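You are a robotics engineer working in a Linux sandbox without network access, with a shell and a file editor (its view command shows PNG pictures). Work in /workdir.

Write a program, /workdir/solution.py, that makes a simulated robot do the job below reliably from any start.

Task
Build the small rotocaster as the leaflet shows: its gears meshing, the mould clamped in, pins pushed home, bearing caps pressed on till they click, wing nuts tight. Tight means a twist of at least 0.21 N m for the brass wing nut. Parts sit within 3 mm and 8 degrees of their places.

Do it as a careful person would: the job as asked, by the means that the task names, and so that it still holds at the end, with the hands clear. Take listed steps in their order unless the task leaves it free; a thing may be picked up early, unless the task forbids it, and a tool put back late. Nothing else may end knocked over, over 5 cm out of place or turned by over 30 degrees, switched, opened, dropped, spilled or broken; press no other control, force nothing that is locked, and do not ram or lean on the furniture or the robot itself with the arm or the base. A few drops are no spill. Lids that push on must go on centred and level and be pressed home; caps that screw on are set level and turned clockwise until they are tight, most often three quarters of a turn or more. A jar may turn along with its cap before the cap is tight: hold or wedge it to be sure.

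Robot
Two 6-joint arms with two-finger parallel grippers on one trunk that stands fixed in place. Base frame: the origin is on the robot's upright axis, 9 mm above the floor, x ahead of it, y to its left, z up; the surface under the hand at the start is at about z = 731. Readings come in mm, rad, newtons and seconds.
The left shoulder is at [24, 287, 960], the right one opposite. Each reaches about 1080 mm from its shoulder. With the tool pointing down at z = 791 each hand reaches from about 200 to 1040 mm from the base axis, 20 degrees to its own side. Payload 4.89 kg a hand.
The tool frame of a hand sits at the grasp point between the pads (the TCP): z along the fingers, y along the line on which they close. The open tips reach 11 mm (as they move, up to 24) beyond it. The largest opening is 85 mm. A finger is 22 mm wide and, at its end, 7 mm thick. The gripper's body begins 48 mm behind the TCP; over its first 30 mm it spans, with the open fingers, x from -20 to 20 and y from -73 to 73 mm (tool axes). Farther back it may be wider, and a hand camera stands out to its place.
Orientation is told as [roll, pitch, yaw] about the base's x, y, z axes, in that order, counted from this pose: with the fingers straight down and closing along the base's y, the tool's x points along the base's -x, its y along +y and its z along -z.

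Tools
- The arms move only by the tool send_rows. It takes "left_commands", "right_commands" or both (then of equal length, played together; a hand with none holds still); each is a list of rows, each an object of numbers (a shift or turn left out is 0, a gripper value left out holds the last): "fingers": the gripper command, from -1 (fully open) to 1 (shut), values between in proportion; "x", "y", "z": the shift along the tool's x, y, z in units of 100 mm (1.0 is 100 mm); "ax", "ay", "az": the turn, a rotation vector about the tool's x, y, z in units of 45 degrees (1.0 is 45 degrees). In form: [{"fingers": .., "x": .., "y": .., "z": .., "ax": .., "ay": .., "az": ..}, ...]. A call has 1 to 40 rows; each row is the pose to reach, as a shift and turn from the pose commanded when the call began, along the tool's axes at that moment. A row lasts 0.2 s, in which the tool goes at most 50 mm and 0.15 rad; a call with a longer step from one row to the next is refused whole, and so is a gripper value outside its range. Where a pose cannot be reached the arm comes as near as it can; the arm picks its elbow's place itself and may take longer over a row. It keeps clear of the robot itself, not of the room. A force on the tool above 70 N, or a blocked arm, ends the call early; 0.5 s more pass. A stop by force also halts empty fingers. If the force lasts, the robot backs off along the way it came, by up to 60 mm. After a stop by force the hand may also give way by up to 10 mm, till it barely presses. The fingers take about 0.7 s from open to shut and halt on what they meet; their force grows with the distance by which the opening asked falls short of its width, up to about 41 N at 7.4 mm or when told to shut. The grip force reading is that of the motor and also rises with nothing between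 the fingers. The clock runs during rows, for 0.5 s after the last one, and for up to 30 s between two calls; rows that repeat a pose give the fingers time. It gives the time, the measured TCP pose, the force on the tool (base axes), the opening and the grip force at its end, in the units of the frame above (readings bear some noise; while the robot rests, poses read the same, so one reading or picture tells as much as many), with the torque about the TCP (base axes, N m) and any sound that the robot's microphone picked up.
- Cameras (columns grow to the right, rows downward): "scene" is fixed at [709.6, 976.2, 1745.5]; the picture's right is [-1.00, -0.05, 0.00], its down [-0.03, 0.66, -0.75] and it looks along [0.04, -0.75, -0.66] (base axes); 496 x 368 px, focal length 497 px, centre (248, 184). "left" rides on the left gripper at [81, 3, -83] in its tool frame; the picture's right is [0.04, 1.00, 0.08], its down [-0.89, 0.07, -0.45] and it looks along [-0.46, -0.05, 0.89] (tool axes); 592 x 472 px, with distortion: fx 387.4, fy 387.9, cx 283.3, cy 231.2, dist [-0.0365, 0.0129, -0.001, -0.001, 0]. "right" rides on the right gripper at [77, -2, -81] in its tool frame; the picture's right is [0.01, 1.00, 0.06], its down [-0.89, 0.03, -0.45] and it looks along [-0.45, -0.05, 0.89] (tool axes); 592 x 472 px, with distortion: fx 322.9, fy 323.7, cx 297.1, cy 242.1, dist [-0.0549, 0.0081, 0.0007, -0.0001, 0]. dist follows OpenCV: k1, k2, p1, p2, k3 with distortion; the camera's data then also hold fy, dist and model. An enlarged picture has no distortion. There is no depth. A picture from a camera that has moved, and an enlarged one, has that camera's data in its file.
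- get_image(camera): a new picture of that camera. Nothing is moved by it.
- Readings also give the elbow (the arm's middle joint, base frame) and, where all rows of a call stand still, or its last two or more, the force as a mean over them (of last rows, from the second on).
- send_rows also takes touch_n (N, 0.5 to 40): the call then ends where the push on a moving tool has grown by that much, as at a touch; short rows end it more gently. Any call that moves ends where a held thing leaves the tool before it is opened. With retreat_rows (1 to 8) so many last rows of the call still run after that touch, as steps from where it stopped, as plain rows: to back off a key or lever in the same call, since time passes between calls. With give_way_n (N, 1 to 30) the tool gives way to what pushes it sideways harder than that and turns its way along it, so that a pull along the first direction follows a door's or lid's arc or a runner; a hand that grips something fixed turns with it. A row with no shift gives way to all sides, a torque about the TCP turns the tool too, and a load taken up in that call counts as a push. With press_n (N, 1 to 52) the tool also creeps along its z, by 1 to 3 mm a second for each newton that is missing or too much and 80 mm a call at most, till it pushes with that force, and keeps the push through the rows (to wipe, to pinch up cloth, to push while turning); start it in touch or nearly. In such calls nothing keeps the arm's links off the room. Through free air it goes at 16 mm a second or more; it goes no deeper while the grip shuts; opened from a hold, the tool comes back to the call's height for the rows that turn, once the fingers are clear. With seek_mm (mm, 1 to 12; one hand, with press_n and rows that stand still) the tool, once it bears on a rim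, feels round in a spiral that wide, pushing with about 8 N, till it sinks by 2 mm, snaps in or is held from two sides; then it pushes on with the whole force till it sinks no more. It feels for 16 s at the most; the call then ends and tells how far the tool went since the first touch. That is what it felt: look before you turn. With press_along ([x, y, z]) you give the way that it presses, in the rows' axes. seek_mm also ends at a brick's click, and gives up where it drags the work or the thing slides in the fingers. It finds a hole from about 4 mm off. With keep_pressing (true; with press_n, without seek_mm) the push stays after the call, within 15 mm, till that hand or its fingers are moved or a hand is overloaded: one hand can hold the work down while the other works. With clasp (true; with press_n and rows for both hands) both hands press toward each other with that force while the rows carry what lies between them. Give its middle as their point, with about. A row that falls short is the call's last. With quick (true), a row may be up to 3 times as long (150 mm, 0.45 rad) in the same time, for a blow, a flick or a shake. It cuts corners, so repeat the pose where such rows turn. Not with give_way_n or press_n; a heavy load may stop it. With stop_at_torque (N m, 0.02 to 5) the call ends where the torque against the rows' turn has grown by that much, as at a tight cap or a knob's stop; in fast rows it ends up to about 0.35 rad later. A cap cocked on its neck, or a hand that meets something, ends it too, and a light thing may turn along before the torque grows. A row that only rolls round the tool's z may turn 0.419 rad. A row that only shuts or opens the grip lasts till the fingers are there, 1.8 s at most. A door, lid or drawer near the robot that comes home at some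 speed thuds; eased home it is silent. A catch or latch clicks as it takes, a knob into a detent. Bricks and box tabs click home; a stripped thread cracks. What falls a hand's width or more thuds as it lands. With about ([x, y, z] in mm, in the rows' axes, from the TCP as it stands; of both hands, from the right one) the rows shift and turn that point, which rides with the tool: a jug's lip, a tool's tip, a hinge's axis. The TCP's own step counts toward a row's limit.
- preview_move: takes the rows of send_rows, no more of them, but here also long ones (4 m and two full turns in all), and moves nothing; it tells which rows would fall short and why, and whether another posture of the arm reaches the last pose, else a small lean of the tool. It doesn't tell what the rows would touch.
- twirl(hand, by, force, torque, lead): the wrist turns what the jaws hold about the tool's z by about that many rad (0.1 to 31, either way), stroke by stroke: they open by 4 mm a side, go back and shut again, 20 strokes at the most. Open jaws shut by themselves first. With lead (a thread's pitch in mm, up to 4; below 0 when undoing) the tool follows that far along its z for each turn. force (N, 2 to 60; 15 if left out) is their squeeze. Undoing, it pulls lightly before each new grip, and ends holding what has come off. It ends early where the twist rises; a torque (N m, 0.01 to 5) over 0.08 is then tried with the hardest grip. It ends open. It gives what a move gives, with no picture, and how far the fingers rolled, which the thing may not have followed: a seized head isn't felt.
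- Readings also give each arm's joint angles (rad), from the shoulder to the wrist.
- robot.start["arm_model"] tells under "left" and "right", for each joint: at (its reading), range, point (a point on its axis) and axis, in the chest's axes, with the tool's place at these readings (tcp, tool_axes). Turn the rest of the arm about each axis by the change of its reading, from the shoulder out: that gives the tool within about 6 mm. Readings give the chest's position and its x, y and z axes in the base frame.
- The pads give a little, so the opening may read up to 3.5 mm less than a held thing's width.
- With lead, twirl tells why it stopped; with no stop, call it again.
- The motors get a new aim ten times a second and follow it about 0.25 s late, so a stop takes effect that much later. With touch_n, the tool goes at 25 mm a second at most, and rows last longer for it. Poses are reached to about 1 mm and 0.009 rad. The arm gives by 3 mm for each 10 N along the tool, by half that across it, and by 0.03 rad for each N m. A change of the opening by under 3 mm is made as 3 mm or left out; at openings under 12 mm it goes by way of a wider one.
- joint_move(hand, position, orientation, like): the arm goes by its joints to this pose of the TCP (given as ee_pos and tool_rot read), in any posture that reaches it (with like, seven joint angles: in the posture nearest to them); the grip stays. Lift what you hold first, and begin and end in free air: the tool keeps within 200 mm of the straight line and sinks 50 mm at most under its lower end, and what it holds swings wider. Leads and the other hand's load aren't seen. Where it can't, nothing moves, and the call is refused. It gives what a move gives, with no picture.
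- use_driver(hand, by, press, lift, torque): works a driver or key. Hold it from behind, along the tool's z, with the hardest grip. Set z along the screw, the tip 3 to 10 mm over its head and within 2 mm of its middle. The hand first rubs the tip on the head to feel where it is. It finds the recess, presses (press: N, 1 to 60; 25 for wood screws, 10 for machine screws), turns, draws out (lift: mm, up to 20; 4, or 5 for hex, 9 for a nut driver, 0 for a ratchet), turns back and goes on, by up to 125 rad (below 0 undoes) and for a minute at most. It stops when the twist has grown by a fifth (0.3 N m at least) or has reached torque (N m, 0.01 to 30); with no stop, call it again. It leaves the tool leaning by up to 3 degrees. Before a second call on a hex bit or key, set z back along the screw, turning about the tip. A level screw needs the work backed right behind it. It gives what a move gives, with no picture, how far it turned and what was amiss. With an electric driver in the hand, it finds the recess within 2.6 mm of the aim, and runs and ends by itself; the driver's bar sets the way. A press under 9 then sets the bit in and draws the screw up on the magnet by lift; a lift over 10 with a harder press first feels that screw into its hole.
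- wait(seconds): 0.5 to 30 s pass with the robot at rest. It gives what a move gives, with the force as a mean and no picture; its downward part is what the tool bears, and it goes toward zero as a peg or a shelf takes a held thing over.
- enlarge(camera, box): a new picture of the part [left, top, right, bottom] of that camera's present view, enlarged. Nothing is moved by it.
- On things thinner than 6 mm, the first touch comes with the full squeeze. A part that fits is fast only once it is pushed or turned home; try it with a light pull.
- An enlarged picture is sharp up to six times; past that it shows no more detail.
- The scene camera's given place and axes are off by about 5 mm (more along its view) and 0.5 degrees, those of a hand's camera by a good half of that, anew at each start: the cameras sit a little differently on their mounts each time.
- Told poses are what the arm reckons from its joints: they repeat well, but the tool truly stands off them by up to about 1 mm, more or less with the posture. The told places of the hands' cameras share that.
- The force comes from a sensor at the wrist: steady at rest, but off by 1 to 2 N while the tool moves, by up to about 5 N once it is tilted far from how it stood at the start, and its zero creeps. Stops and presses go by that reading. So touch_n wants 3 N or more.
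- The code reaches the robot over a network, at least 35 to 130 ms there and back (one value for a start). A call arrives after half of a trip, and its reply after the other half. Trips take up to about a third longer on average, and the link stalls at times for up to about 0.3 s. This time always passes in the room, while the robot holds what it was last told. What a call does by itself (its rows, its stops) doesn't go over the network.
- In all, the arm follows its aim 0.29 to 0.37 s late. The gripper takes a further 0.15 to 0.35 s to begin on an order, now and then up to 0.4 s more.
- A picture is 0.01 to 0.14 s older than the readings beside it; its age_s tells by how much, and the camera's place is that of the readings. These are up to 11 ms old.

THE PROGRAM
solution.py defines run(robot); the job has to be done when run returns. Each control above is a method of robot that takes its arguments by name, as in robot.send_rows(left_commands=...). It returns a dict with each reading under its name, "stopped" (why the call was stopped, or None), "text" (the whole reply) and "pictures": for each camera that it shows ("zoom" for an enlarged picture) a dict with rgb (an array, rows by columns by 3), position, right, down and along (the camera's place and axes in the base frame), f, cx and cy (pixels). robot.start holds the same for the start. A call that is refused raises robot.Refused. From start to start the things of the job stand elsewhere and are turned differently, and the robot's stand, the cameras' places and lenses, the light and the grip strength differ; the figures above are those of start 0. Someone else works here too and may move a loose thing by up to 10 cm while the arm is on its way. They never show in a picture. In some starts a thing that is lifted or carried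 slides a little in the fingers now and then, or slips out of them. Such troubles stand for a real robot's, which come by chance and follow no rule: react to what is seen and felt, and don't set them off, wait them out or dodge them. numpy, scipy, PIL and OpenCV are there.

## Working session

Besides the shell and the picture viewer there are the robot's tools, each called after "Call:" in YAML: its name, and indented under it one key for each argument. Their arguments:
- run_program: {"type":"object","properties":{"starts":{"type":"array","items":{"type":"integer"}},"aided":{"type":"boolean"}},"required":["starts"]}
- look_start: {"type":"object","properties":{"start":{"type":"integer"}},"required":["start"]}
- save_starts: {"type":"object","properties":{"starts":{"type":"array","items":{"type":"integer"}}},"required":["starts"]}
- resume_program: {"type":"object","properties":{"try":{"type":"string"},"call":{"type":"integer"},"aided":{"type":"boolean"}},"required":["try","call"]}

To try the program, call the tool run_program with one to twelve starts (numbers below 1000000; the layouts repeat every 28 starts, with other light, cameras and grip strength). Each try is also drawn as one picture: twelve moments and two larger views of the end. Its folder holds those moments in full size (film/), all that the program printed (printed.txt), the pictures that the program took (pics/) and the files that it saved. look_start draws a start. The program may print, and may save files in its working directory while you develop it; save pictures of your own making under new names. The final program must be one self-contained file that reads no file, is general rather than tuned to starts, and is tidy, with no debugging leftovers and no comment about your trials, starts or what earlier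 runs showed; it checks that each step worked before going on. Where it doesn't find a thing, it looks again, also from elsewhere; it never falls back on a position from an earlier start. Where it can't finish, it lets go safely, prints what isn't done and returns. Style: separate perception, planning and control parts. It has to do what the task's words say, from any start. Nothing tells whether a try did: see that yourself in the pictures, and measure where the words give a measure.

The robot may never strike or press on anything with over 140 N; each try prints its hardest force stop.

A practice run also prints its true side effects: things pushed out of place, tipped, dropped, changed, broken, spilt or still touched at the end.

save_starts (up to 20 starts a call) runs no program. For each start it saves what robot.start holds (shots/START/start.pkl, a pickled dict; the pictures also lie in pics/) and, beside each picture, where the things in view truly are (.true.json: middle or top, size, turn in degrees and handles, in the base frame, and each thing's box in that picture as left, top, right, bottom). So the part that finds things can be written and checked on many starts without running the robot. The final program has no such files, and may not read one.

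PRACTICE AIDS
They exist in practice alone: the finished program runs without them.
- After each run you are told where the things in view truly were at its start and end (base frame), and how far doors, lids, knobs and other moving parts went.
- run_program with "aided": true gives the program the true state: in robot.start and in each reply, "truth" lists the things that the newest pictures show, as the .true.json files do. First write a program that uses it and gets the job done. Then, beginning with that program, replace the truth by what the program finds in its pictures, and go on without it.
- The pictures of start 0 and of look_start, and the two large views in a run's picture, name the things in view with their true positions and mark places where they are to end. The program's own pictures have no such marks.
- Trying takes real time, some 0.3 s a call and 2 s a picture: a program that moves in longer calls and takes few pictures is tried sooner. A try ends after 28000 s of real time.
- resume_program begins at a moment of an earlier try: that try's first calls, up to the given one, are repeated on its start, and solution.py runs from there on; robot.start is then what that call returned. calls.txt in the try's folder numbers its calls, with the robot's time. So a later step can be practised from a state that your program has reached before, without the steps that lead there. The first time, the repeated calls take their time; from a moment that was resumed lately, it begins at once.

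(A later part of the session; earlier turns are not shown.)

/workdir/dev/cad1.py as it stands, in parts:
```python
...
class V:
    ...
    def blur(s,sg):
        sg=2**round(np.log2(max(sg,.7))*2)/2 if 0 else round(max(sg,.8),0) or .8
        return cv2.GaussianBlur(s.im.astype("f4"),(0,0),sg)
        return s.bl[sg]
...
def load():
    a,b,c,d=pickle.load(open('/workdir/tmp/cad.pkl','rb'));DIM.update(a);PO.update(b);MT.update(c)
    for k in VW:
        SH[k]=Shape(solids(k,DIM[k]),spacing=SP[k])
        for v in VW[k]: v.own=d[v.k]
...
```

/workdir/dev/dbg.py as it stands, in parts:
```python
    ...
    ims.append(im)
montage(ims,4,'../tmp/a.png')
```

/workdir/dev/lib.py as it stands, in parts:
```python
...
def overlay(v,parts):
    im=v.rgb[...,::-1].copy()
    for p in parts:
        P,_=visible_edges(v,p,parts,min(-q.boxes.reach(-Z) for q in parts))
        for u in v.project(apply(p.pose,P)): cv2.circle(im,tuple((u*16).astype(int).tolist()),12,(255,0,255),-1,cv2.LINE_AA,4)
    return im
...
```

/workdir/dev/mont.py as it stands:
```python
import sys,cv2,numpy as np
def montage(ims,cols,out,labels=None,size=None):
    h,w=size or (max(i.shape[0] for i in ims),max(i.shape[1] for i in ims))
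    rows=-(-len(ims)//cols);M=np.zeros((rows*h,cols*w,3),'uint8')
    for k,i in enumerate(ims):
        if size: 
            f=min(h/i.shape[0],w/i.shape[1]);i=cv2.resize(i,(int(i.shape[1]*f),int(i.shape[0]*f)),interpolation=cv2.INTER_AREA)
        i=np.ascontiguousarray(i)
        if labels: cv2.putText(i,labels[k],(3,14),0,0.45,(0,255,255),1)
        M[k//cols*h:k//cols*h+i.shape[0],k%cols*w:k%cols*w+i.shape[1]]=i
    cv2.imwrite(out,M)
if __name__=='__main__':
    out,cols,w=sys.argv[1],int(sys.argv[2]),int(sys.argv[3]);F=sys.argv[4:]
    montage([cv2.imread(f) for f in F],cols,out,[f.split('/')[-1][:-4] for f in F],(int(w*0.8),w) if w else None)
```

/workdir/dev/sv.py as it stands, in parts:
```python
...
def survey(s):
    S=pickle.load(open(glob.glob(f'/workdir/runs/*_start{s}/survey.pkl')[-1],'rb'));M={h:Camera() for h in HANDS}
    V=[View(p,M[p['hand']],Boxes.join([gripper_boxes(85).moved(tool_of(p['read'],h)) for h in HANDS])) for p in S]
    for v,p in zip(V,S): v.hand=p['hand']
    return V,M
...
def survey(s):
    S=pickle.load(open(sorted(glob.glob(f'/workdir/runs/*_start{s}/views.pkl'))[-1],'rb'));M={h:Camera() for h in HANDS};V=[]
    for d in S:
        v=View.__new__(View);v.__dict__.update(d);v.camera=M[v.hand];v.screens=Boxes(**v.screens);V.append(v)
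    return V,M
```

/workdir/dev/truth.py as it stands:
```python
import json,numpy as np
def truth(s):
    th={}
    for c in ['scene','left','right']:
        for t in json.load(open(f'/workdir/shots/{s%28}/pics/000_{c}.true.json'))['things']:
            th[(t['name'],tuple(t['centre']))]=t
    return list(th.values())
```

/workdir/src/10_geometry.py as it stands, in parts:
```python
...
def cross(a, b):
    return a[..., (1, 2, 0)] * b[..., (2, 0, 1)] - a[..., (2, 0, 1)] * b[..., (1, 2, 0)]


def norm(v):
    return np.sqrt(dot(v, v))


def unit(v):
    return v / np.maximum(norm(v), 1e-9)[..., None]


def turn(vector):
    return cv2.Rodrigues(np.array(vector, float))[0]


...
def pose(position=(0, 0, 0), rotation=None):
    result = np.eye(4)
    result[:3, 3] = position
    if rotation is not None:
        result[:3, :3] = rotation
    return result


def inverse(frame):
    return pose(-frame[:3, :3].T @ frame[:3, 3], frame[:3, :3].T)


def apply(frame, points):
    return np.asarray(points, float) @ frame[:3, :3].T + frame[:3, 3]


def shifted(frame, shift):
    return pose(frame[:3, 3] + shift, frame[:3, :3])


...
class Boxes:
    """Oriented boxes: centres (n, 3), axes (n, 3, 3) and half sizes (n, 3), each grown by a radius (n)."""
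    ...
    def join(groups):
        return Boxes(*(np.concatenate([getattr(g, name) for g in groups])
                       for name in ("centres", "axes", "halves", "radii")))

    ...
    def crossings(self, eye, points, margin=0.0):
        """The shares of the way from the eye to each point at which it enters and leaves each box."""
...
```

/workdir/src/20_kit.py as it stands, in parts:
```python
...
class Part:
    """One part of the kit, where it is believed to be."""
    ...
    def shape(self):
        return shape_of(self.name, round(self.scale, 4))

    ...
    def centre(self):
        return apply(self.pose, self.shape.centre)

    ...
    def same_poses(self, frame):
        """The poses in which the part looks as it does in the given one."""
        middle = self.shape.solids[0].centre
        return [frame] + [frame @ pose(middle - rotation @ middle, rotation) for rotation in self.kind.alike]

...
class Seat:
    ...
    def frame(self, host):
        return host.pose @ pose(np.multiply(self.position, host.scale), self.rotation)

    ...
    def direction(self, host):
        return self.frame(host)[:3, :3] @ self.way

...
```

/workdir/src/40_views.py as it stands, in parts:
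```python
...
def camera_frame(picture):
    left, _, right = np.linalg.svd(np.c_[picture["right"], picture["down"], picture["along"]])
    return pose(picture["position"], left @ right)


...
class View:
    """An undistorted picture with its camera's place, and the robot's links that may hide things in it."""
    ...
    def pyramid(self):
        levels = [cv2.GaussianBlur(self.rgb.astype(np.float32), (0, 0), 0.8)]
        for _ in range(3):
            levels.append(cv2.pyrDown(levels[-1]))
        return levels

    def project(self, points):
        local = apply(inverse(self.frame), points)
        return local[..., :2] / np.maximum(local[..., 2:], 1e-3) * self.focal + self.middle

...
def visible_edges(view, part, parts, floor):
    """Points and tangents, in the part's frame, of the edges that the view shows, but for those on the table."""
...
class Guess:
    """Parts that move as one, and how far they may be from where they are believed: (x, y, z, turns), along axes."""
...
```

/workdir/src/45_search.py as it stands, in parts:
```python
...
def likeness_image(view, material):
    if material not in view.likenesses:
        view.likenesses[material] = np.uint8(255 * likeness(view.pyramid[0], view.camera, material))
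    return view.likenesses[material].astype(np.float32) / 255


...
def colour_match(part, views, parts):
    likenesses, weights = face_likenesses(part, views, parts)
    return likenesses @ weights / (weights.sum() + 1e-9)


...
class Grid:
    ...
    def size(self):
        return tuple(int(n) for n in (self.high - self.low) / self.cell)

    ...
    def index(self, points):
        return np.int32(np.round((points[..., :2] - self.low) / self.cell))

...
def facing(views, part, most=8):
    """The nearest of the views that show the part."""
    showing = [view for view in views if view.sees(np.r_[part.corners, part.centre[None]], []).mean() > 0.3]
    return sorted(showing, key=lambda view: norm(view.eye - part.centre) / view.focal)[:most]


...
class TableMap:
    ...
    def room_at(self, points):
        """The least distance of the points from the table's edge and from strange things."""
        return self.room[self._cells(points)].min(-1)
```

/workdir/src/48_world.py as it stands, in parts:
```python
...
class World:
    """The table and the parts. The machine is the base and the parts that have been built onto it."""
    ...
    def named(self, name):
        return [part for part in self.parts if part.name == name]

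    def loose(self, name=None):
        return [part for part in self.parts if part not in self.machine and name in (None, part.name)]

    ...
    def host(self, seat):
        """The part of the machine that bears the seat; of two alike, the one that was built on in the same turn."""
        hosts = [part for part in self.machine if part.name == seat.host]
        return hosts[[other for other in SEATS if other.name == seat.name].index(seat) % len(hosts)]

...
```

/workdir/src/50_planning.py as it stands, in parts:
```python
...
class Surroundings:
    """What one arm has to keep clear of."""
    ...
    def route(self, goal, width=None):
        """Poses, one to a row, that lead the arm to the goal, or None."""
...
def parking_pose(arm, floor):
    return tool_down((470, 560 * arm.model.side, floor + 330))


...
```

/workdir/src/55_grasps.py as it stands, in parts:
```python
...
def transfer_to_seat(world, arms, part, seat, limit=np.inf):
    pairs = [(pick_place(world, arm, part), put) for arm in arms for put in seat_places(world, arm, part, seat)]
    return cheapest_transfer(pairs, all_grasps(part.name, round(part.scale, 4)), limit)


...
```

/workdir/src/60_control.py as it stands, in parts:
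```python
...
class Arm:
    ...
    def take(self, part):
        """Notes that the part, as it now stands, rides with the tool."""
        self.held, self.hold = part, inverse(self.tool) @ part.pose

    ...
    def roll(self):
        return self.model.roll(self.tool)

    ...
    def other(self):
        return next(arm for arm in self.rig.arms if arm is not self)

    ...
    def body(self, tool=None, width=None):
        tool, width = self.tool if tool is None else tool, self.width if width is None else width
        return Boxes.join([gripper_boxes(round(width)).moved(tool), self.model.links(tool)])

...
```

View /workdir/tmp/a.png

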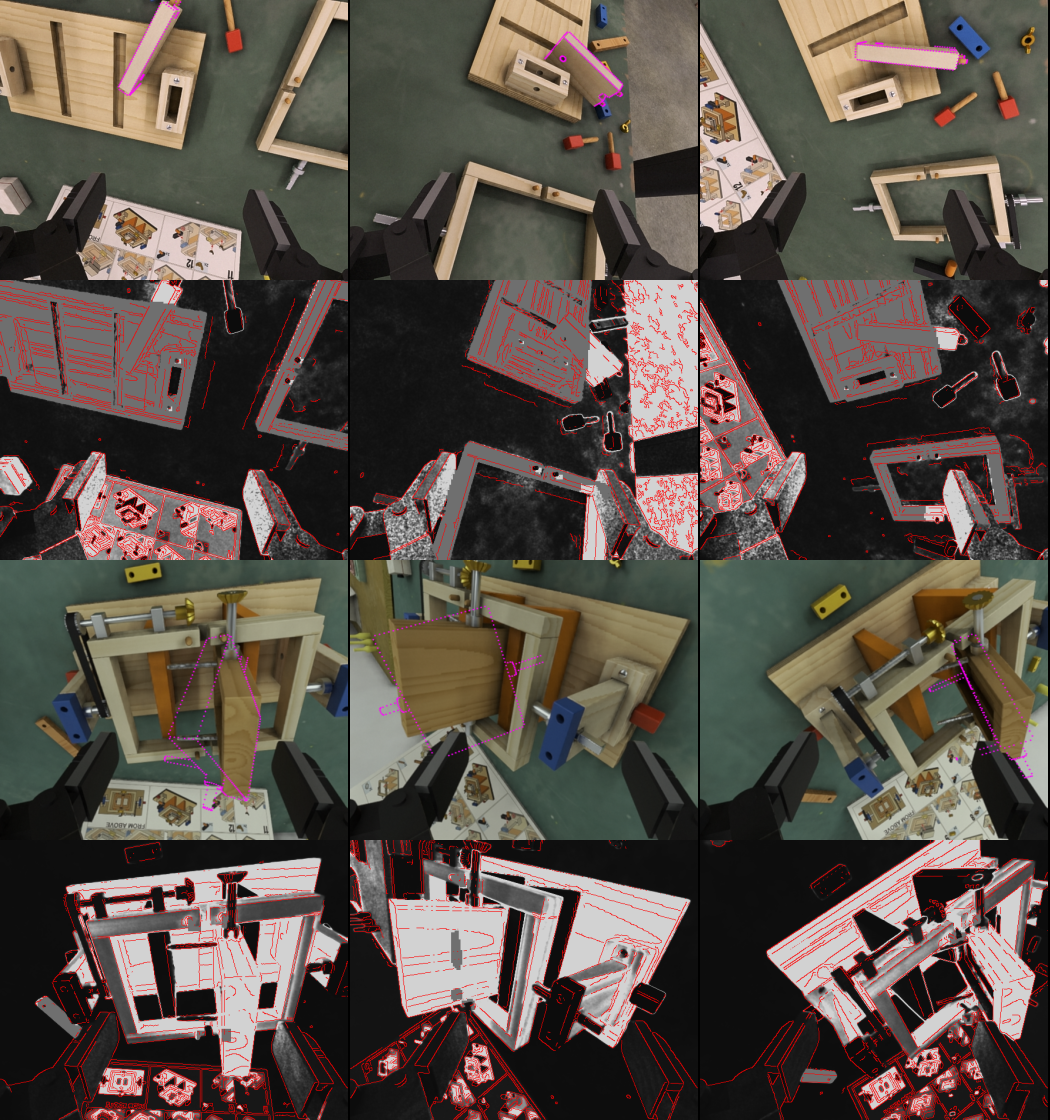

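```bash
cd /workdir && cat > src/46_strays.py <<'E'
# ======================================================================================================================
# Perception: finding a part that has fallen, however it lies
# ======================================================================================================================

DIRECTIONS = 8
MATERIALS = list(TINTS)
CUBE_TURNS = Rotation.create_group("O").as_matrix()


def turns(vectors):
    return Rotation.from_rotvec(vectors.reshape(-1, 3)).as_matrix().reshape(*vectors.shape, 3)


class Clues:
    """What a view shows that the known things don't explain: patches of colour, and edges of each direction."""

    def __init__(self, view, world):
        self.view = view
        self.depth, labels = self._render(world)
        self.colours = np.float32([self._news(labels, material) for material in MATERIALS])
        self.distances = self._edge_distances(world)
        self.usual_distances = np.array([cv2.blur(image, (31, 31)) for image in self.distances])

    def _render(self, world):
        """For each pixel, the depth and the number of the thing that is known to be there."""
        view, groups = self.view, [self.view.screens, *(part.boxes for part in world.parts)]
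        boxes, numbers = Boxes.join(groups), np.repeat(2 + np.arange(len(groups)), [len(g.radii) for g in groups])
        pixels = np.stack(np.meshgrid(*(np.arange(1, count, 3) for count in view.size)), -1)
        hits = []
        for rays in np.array_split(view.rays(pixels.reshape(-1, 2)), 60):
            near, far, _, _ = boxes.crossings(view.eye, view.eye + rays, 1.5)
            near = np.where((near < far) & (near > 0), near, np.inf)
            ground = view.eye + rays * (world.floor - view.eye[2]) / np.minimum(rays[:, 2:], -0.01)
            labels = np.where(near.min(1) < np.inf, numbers[near.argmin(1)], world.table.room_at(ground[:, None]) > 0)
            hits.append(np.c_[near.min(1), labels])
        hits = np.float32(np.concatenate(hits)).reshape(pixels.shape)
        depth, labels = cv2.split(cv2.resize(hits, view.size.tolist(), interpolation=cv2.INTER_NEAREST_EXACT))
        return np.pad(depth[1:-1, 1:-1], 1), labels.astype(int)

    def _news(self, labels, material):
        """How much each pixel speaks for a new thing of the material; little where a known thing looks alike."""
        image = likeness_image(self.view, material)
        usual = np.bincount(labels.ravel(), image.ravel() > 0.4) / (np.bincount(labels.ravel()) + 1)
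        return np.minimum(2.5 * image - 0.8, np.maximum(1 - 1.5 * usual, 0.15)[labels])

    def _edge_distances(self, world):
        """For each direction and pixel, how far the nearest unexplained edge is."""
        view = self.view
        edges = cv2.Canny(np.uint8(view.pyramid[0]), 18, 40, L2gradient=True)
        for part in world.parts:
            points, tangents = visible_edges(view, part, world.parts, world.floor - 10)
            ends = np.stack([points + side * 0.6 * part.shape.spacing * tangents for side in SIDES], 1)
            cv2.polylines(edges, list(np.int32(view.project(apply(part.pose, ends)).round())), False, 0, 3)
        across, down = (cv2.Sobel(view.pyramid[0], -1, *order) for order in ((1, 0), (0, 1)))
        doubled = np.arctan2(-2 * dot(across, down), dot(down, down) - dot(across, across))
        others = [(edges == 0) | (np.cos(doubled - 2 * np.pi * k / DIRECTIONS) < 0.75) for k in range(DIRECTIONS)]
        return np.array([cv2.distanceTransform(np.uint8(mask), cv2.DIST_L2, 3).clip(0, 99) for mask in others])

    def _cells(self, local):
        """The rows and columns of points (3, ...) in the camera's axes, and whether they are in open view."""
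        pixels = local[:2] * (self.view.focal / np.maximum(local[2], 1))
        column, row = (np.clip(pixels[k] + float(self.view.middle[k] + 0.5), 0, int(self.view.size[k]) - 1).astype(int)
                       for k in range(2))
        return row, column, (local[2] > 50) & (local[2] < self.depth[row, column] + 4)

    def promise(self, points, material):
        """How well points could lie on a new thing of the material."""
        row, column, seen = self._cells(apply(inverse(self.view.frame), points).T)
        colour = self.colours[MATERIALS.index(material)].clip(0) * (1 + 3 * (self.distances.min(0) < 3))
        return np.where(seen, colour[row, column], 0.05)

    def support(self, frames, faces, edges, slack):
        """How much the view speaks for a shape at each of many poses, with its edges off by some mm at the most."""
        frames = np.float32(inverse(self.view.frame) @ frames)
        rows, sight = frames[:, :3].transpose(1, 0, 2), -unit(dot(frames[:, :3, :3].mT, frames[:, None, :3, 3]))

        points, normals, materials = faces
        row, column, seen = self._cells(rows[..., :3] @ points.T + rows[..., 3:])
        by_colour = np.mean(seen * np.maximum(sight @ normals.T, 0) * self.colours[materials, row, column], 1)

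        points, first, second = np.split(edges, 3, axis=1)
        local, along = rows[..., :3] @ points.T + rows[..., 3:], rows[..., :3] @ cross(first, second).T
        row, column, seen = self._cells(local)
        seen &= np.maximum(sight @ first.T, sight @ second.T) > 0
        angles = np.arctan2(*(along[k] * local[2] - along[2] * local[k] for k in (1, 0)))
        cell = np.rint(angles * (DIRECTIONS / np.pi)).astype(int) % DIRECTIONS, row, column
        reach = np.minimum(float(slack * self.view.focal) / np.maximum(local[2], 1), self.usual_distances[cell]) + 1.5
        return 4 * by_colour + 2 * np.mean(seen * np.maximum(0.75 - self.distances[cell] / reach, -0.25), 1)


def random_poses(shape, clues, area, floor, dice, count=60000):
    """Poses at which the shape touches promising spots; half of them are level in one way or another."""
    spots = np.c_[dice.uniform(*area, (10 ** 6, 2)), floor + 230 * dice.random(10 ** 6) ** 1.5]
    promise = np.prod([clue.promise(spots, shape.material) for clue in clues], 0) + 1e-12
    frames = np.tile(np.eye(4), (count, 1, 1))
    frames[:, :3, :3] = Rotation.random(count, dice).as_matrix()
    frames[::2, :3, :3] = turns(dice.uniform(0, np.pi, (count // 2, 1)) * Z) @ dice.choice(CUBE_TURNS, count // 2)
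    touches = dice.choice(shape.faces[0][shape.faces[2] == shape.material], (count, 1))
    frames[:, :3, 3] = dice.choice(spots, count, p=promise / promise.sum()) - dot(frames[:, :3, :3], touches)
    return frames


def likely_poses(shape, clues, area, floor):
    """Poses of any attitude that the clues speak for, the best first: drawn at random, then bettered step by step."""
    dice = np.random.default_rng(len(clues))
    points, normals, materials = shape.faces
    numbers, middle = np.array([MATERIALS.index(material) for material in materials]), points.mean(0)

    def support(frames, samples, slack):
        frames[:, 2, 3] = np.maximum(frames[:, 2, 3], floor - (frames[:, 2, :3] @ shape.edges[::5, :3].T).min(1))
        face, edge = (np.linspace(0, len(rows) - 1, samples).astype(int) for rows in (points, shape.edges))
        faces, edges = (np.float32(points[face]), np.float32(normals[face]), numbers[face]), shape.edges[edge, :9]
        return np.concatenate([sum(clue.support(some, faces, np.float32(edges), slack) for clue in clues)
                               for some in np.array_split(frames, len(frames) // 1000 + 1)])

    def varied(frames, rotations, shifts):
        changes = np.tile(np.eye(4), (*rotations.shape[:-2], 1, 1))
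        changes[..., :3, :3], changes[..., :3, 3] = rotations, middle - rotations @ middle + shifts
        return frames[:, None] @ changes

    def bettered(frames):
        scores = support(frames, 32, shape.radius / 6)
        for count, spread in zip(np.geomspace(400, 24, 14).astype(int), np.geomspace(0.25, 0.025, 14)):
            steps = dice.normal(0, spread, (count, 30, 6)) * np.linspace(0, 1, 30)[:, None]
            trials = varied(frames[np.argsort(-scores)[:count]], turns(steps[..., 3:]), shape.radius * steps[..., :3] / 2)
            scores = support(trials.reshape(-1, 4, 4), 80, shape.radius * spread / 1.5).reshape(count, -1)
            frames, scores = trials[np.arange(count), scores.argmax(1)], scores.max(1)
        return frames[np.argsort(-scores)]

    first = bettered(random_poses(shape, clues, area, floor, dice))
    return np.r_[bettered(varied(first, CUBE_TURNS, 0).reshape(-1, 4, 4)), first]


def fitted_freely(part, views, known, floor):
    """A copy of the part, fitted to the views in all six ways, with the quality of that fit: (quality, part)."""
    part = part.at(part.pose)
    guess = Guess([part], (8, 8, 8, 0.2, 0.2, 0.2))
    fit([guess], views, known, np.geomspace(np.clip(part.shape.radius / 12, 3, 10), 1.2, 9), floor)
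    return guess.agreement * colour_match(part, views, known), part
E
cat > dev/st1.py <<'E'
import lib
from sv import *
def load_views(run,nums,job):
    V=[]
    for n in nums:
        j=json.load(open(f'../runs/{run}/pics/{n}_zoom.json'));j['rgb']=cv2.imread(f'../runs/{run}/pics/{n}_zoom.png')[...,::-1].copy()
        arm=min(job.arms,key=lambda a:abs(a.lens.focal-j['f']));tool=camera_frame(j)@inverse(arm.mount)
        V.append(View(j,arm.camera,arm.body(tool,85)))
    return V
def test(w,name,V,at,true=None):
    t0=time.time();C=[Clues(v,w) for v in V]
    b=Part(name,w.scale,np.eye(4));P=likely_poses(b.shape,C,(np.array(at)-260,np.array(at)+260),w.floor);t2=time.time()
    F=[fitted_freely(b.at(f),V,w.parts,w.floor) for f in P];q,p=max(F,key=lambda e:e[0])
    ok=lambda p:min(norm(apply(s,p.shape.corners)-true.corners).max() for s in p.same_poses(p.pose))<4
    if true: print(name,'OK' if ok(p) else 'BAD',f'{q:.2f} hits',sum(ok(e[1]) for e in F),'wrong',f'{max([e[0] for e in F if not ok(e[1])],default=0):.2f}',end=' | ',flush=True)
    else: print(name,round(t2-t0,1),round(time.time()-t2,1),' '.join(f'{q*100:.0f}' for q,p in F))
    return p
if __name__=='__main__':
  ims=[]
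  for run,ck,name,nums,at in [('022_start13',1,'upright',['108','111','113'],(800,59)),('022_start1',10,'inner frame',['404','406','408'],(735,22))]:
    job,n=pickle.load(open(f'../runs/{run}/ck{ck}.pkl','rb'));w=job.world
    w.parts.remove(min(w.loose(name),key=lambda p:norm(p.centre[:2]-(918,-264))));V=load_views(run,nums,job)
    g=Guess(w.machine,(5,5,1,.003,.003,.05));fit([g],V,w.parts,(10,8,6,4,3,2,1.5),w.floor);print(g.moved,g.agreement)
    p=test(w,name,V,at);print(p.centre)
  for s in map(int,sys.argv[1:]):
    V,M=survey(s);w=World(list(M.values()),V);pickle.dump((w,M),open(f'../tmp/world{s}.pkl','wb'));A=list(w.parts)
    for p in {p.name:p for p in A[1:]}.values():
        w.parts=[o for o in A if o is not p];test(w,p.name,facing(V,p)[:6:2],p.centre[:2]+50,p)
    print()
E
cd dev && export OMP_NUM_THREADS=1 OPENBLAS_NUM_THREADS=1 && python3 st1.py 0 12
```

```text
[ 0.43 -0.84 -2.21  0.01  0.    0.  ] 0.7575129533678756
upright 3.1 1.8 77 77 77 77 77 76 77 77 77 77 77 76 77 77 76 77 77 77 77 77 77 77 77 77 77 76 77 76 76 77 77 77 62 77 77 64 66 63 76 67 67 77 64 63 70 76 61 62
[730.89  27.13 791.37]
[-1.44 -3.85 -0.75  0.    0.   -0.01] 0.4456351864255414
inner frame 3.2 2.0 25 15 22 19 14 20 23 21 16 19 18 17 24 15 31 20 12 19 15 17 18 18 17 17 24 14 22 20 20 17 18 16 25 17 26 19 18 18 19 20 18 17 14 19 20 16 14 16
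[ 927.46 -150.22  827.54]
rest OK 0.95 hits 48 wrong 0.00 | upright OK 0.90 hits 48 wrong 0.00 | inner frame OK 0.68 hits 36 wrong 0.63 | outer frame OK 0.75 hits 31 wrong 0.61 | mould BAD 0.51 hits 40 wrong 0.51 | clamp bar OK 0.88 hits 48 wrong 0.00 | crank OK 0.67 hits 21 wrong 0.55 | long cap OK 0.90 hits 48 wrong 0.00 | short cap OK 0.93 hits 5 wrong 0.90 | pin OK 0.79 hits 48 wrong 0.00 | wing nut OK 0.78 hits 48 wrong 0.00 | 
rest OK 0.85 hits 48 wrong 0.00 | upright OK 0.86 hits 48 wrong 0.00 | inner frame OK 0.70 hits 36 wrong 0.64 | outer frame OK 0.81 hits 37 wrong 0.60 | mould OK 0.83 hits 46 wrong 0.65 | clamp bar OK 0.83 hits 46 wrong 0.72 | crank OK 0.80 hits 48 wrong 0.00 | long cap OK 0.89 hits 48 wrong 0.00 | short cap OK 0.61 hits 48 wrong 0.00 | pin OK 0.69 hits 46 wrong 0.68 | wing nut OK 0.66 hits 48 wrong 0.00 | 
```

```bash
cd /workdir/dev && export OMP_NUM_THREADS=1 OPENBLAS_NUM_THREADS=1 && cat > t1.py <<'E'
from st1 import *
job,n=pickle.load(open(f'../runs/022_start1/ck10.pkl','rb'));w=job.world;b=w.loose('inner frame')[0];w.parts.remove(b);V=load_views('022_start1',['404','406','408'],job)
g=Guess(w.machine,(5,5,1,.003,.003,.05));fit([g],V,w.parts,(10,8,6,4,3,2,1.5),w.floor)
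G=[Guess([p],(3,3,3,.05,.05,.05)) for p in w.machine];fit(G,V,w.parts,(6,4,3,2,1.5),w.floor);print([(g.parts[0].name[:2],round(g.agreement,2)) for g in G])
f=SEATS[9].frame(w.host(SEATS[9]));out=[]
for x in (20,30,40):
  for z in (20,30):
    for a in (-1.3,-1.55,-1.8): out.append(fitted_freely(b.at(f@pose((x,0,z),turn(a*Y))@pose((0,0,-12))),V,w.parts,w.floor))
q,p=max(out,key=lambda e:e[0]);print(q,colour_match(p,V,w.parts),p.centre)
C=[Clues(v,w) for v in V];P=likely_poses(b.shape,C,(np.array((735,22))-260,np.array((735,22))+260),w.floor);print([round(fitted_freely(b.at(f),V,w.parts,w.floor)[0]*100) for f in P[:24]])
s=b.shape;points,normals,materials=s.faces;numbers=np.array([MATERIALS.index(m) for m in materials])
face,edge=(np.linspace(0,len(r)-1,80).astype(int) for r in (points,s.edges))
for sl in (20,8,2): print([c.support(np.array([p.pose,P[0]]),(np.float32(points[face]),np.float32(normals[face]),numbers[face]),np.float32(s.edges[edge,:9]),sl) for c in C])
ims=[overlay(v,[p,b.at(P[0])]) for v in V]
for c in C:
    im=np.uint8(np.clip(c.colours[1]*110+100,0,255))[...,None].repeat(3,2);im[c.distances.min(0)==0]=(0,0,255);ims.append(im)
montage(ims,3,'../tmp/a.png',None,(300,375))
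E
python3 t1.py
```

```text
[('ba', np.float64(0.51)), ('up', np.float64(0.78)), ('up', np.float64(0.76)), ('pi', np.float64(0.58)), ('pi', np.float64(0.36)), ('re', np.float64(0.42)), ('re', np.float64(0.57)), ('ou', np.float64(0.52)), ('lo', np.float64(0.62)), ('lo', np.float64(0.62))]
0.2157413961207951 0.6557515162722981 [735.2   16.35 871.46]
[18, 18, 23, 20, 17, 23, 12, 16, 12, 22, 29, 15, 18, 23, 17, 15, 20, 15, 13, 18, 18, 13, 13, 18]
[array([0.37, 0.13], dtype=float32), array([0.39, 0.74], dtype=float32), array([0.16, 0.46], dtype=float32)]
[array([0.37, 0.11], dtype=float32), array([0.39, 0.72], dtype=float32), array([0.16, 0.46], dtype=float32)]
[array([0.22, 0.02], dtype=float32), array([0.29, 0.64], dtype=float32), array([0.03, 0.4 ], dtype=float32)]
```

View /workdir/tmp/a.png

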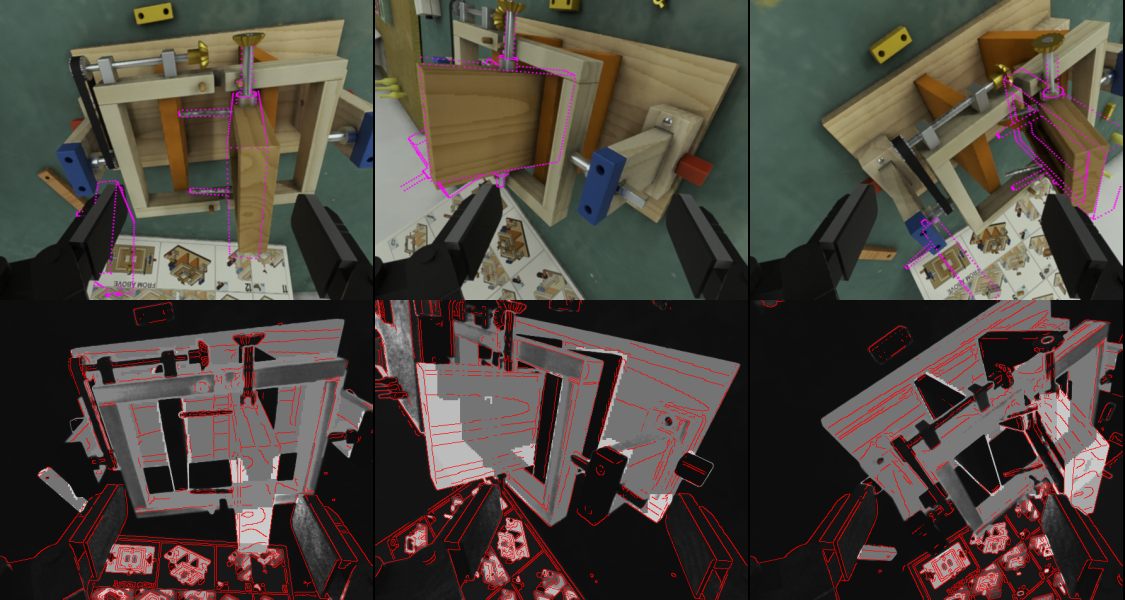

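```bash
cd /workdir/dev && export OMP_NUM_THREADS=1 OPENBLAS_NUM_THREADS=1 && cat > t1.py <<'E'
from st1 import *
for k in (0,1,3):
    job,n=pickle.load(open(f'../runs/022_start20/ck{k}.pkl','rb'));w=job.world;print([p.centre for p in w.named('pin')])
print([t['centre'] for t in truth(20) if 'pin' in t['name']])
seat=SEATS[2]
for p in w.named('pin'):
    t=transfer_to_seat(w,job.arms,p,seat,7)
    if not t: print('none');continue
    arm=t.arm;arm.tool=arm.aim=t.pick.tool;arm.width=18;p0=p.pose;arm.take(p);arm.tool=arm.aim=shifted(t.pick.tool,30*Z);arm.other.tool=parking_pose(arm.other,w.floor)
    S=Surroundings(w,arm);goal=shifted(t.put.tool,-seat.direction(w.base)*60);print(t.cost,S.gap(arm.tool),S.gap(goal),arm.model.roll(arm.tool),arm.model.roll(goal),len(S.route(goal) or []));arm.held=None
E
python3 t1.py; grep -E "grip|setback" ../runs/022_start20/printed.txt | head -12 | tr '\n' ';'
```

```text
[array([680.97,  85.75, 745.49]), array([681.12, -43.89, 745.5 ])]
[array([651.21, 359.34, 745.72]), array([710.63, 449.13, 745.72])]
[array([651.21, 359.34, 745.72]), array([710.63, 449.13, 745.72])]
[[681.0, 87.0, 747.0], [681.0, -43.0, 747.0]]
1.1740483149200032 18.0 3.9464992485497166 -0.8290557106746888 -1.837921011292086 12
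1.1656875657696462 18.0 3.9464992485497166 -0.719741749687568 -1.837921011292086 14
[38] grip upright right -0.2 0.3;[50] grip clamp bar right -0.13 1.31;[62] grip long cap right -0.2 0.89;[74] grip pin left -0.04 0.97;[86] grip pin left -0.04 0.87;[98] grip wing nut right -0.44 1.97;[110] grip wing nut right -0.44 2.82;[122] grip base left 0.05 0.82;[131] grip upright right -0.2 0.13;[176] grip upright right -0.04 0.32;[207] grip pin left -0.04 1.17;[243] setback the pin isn't home;
```

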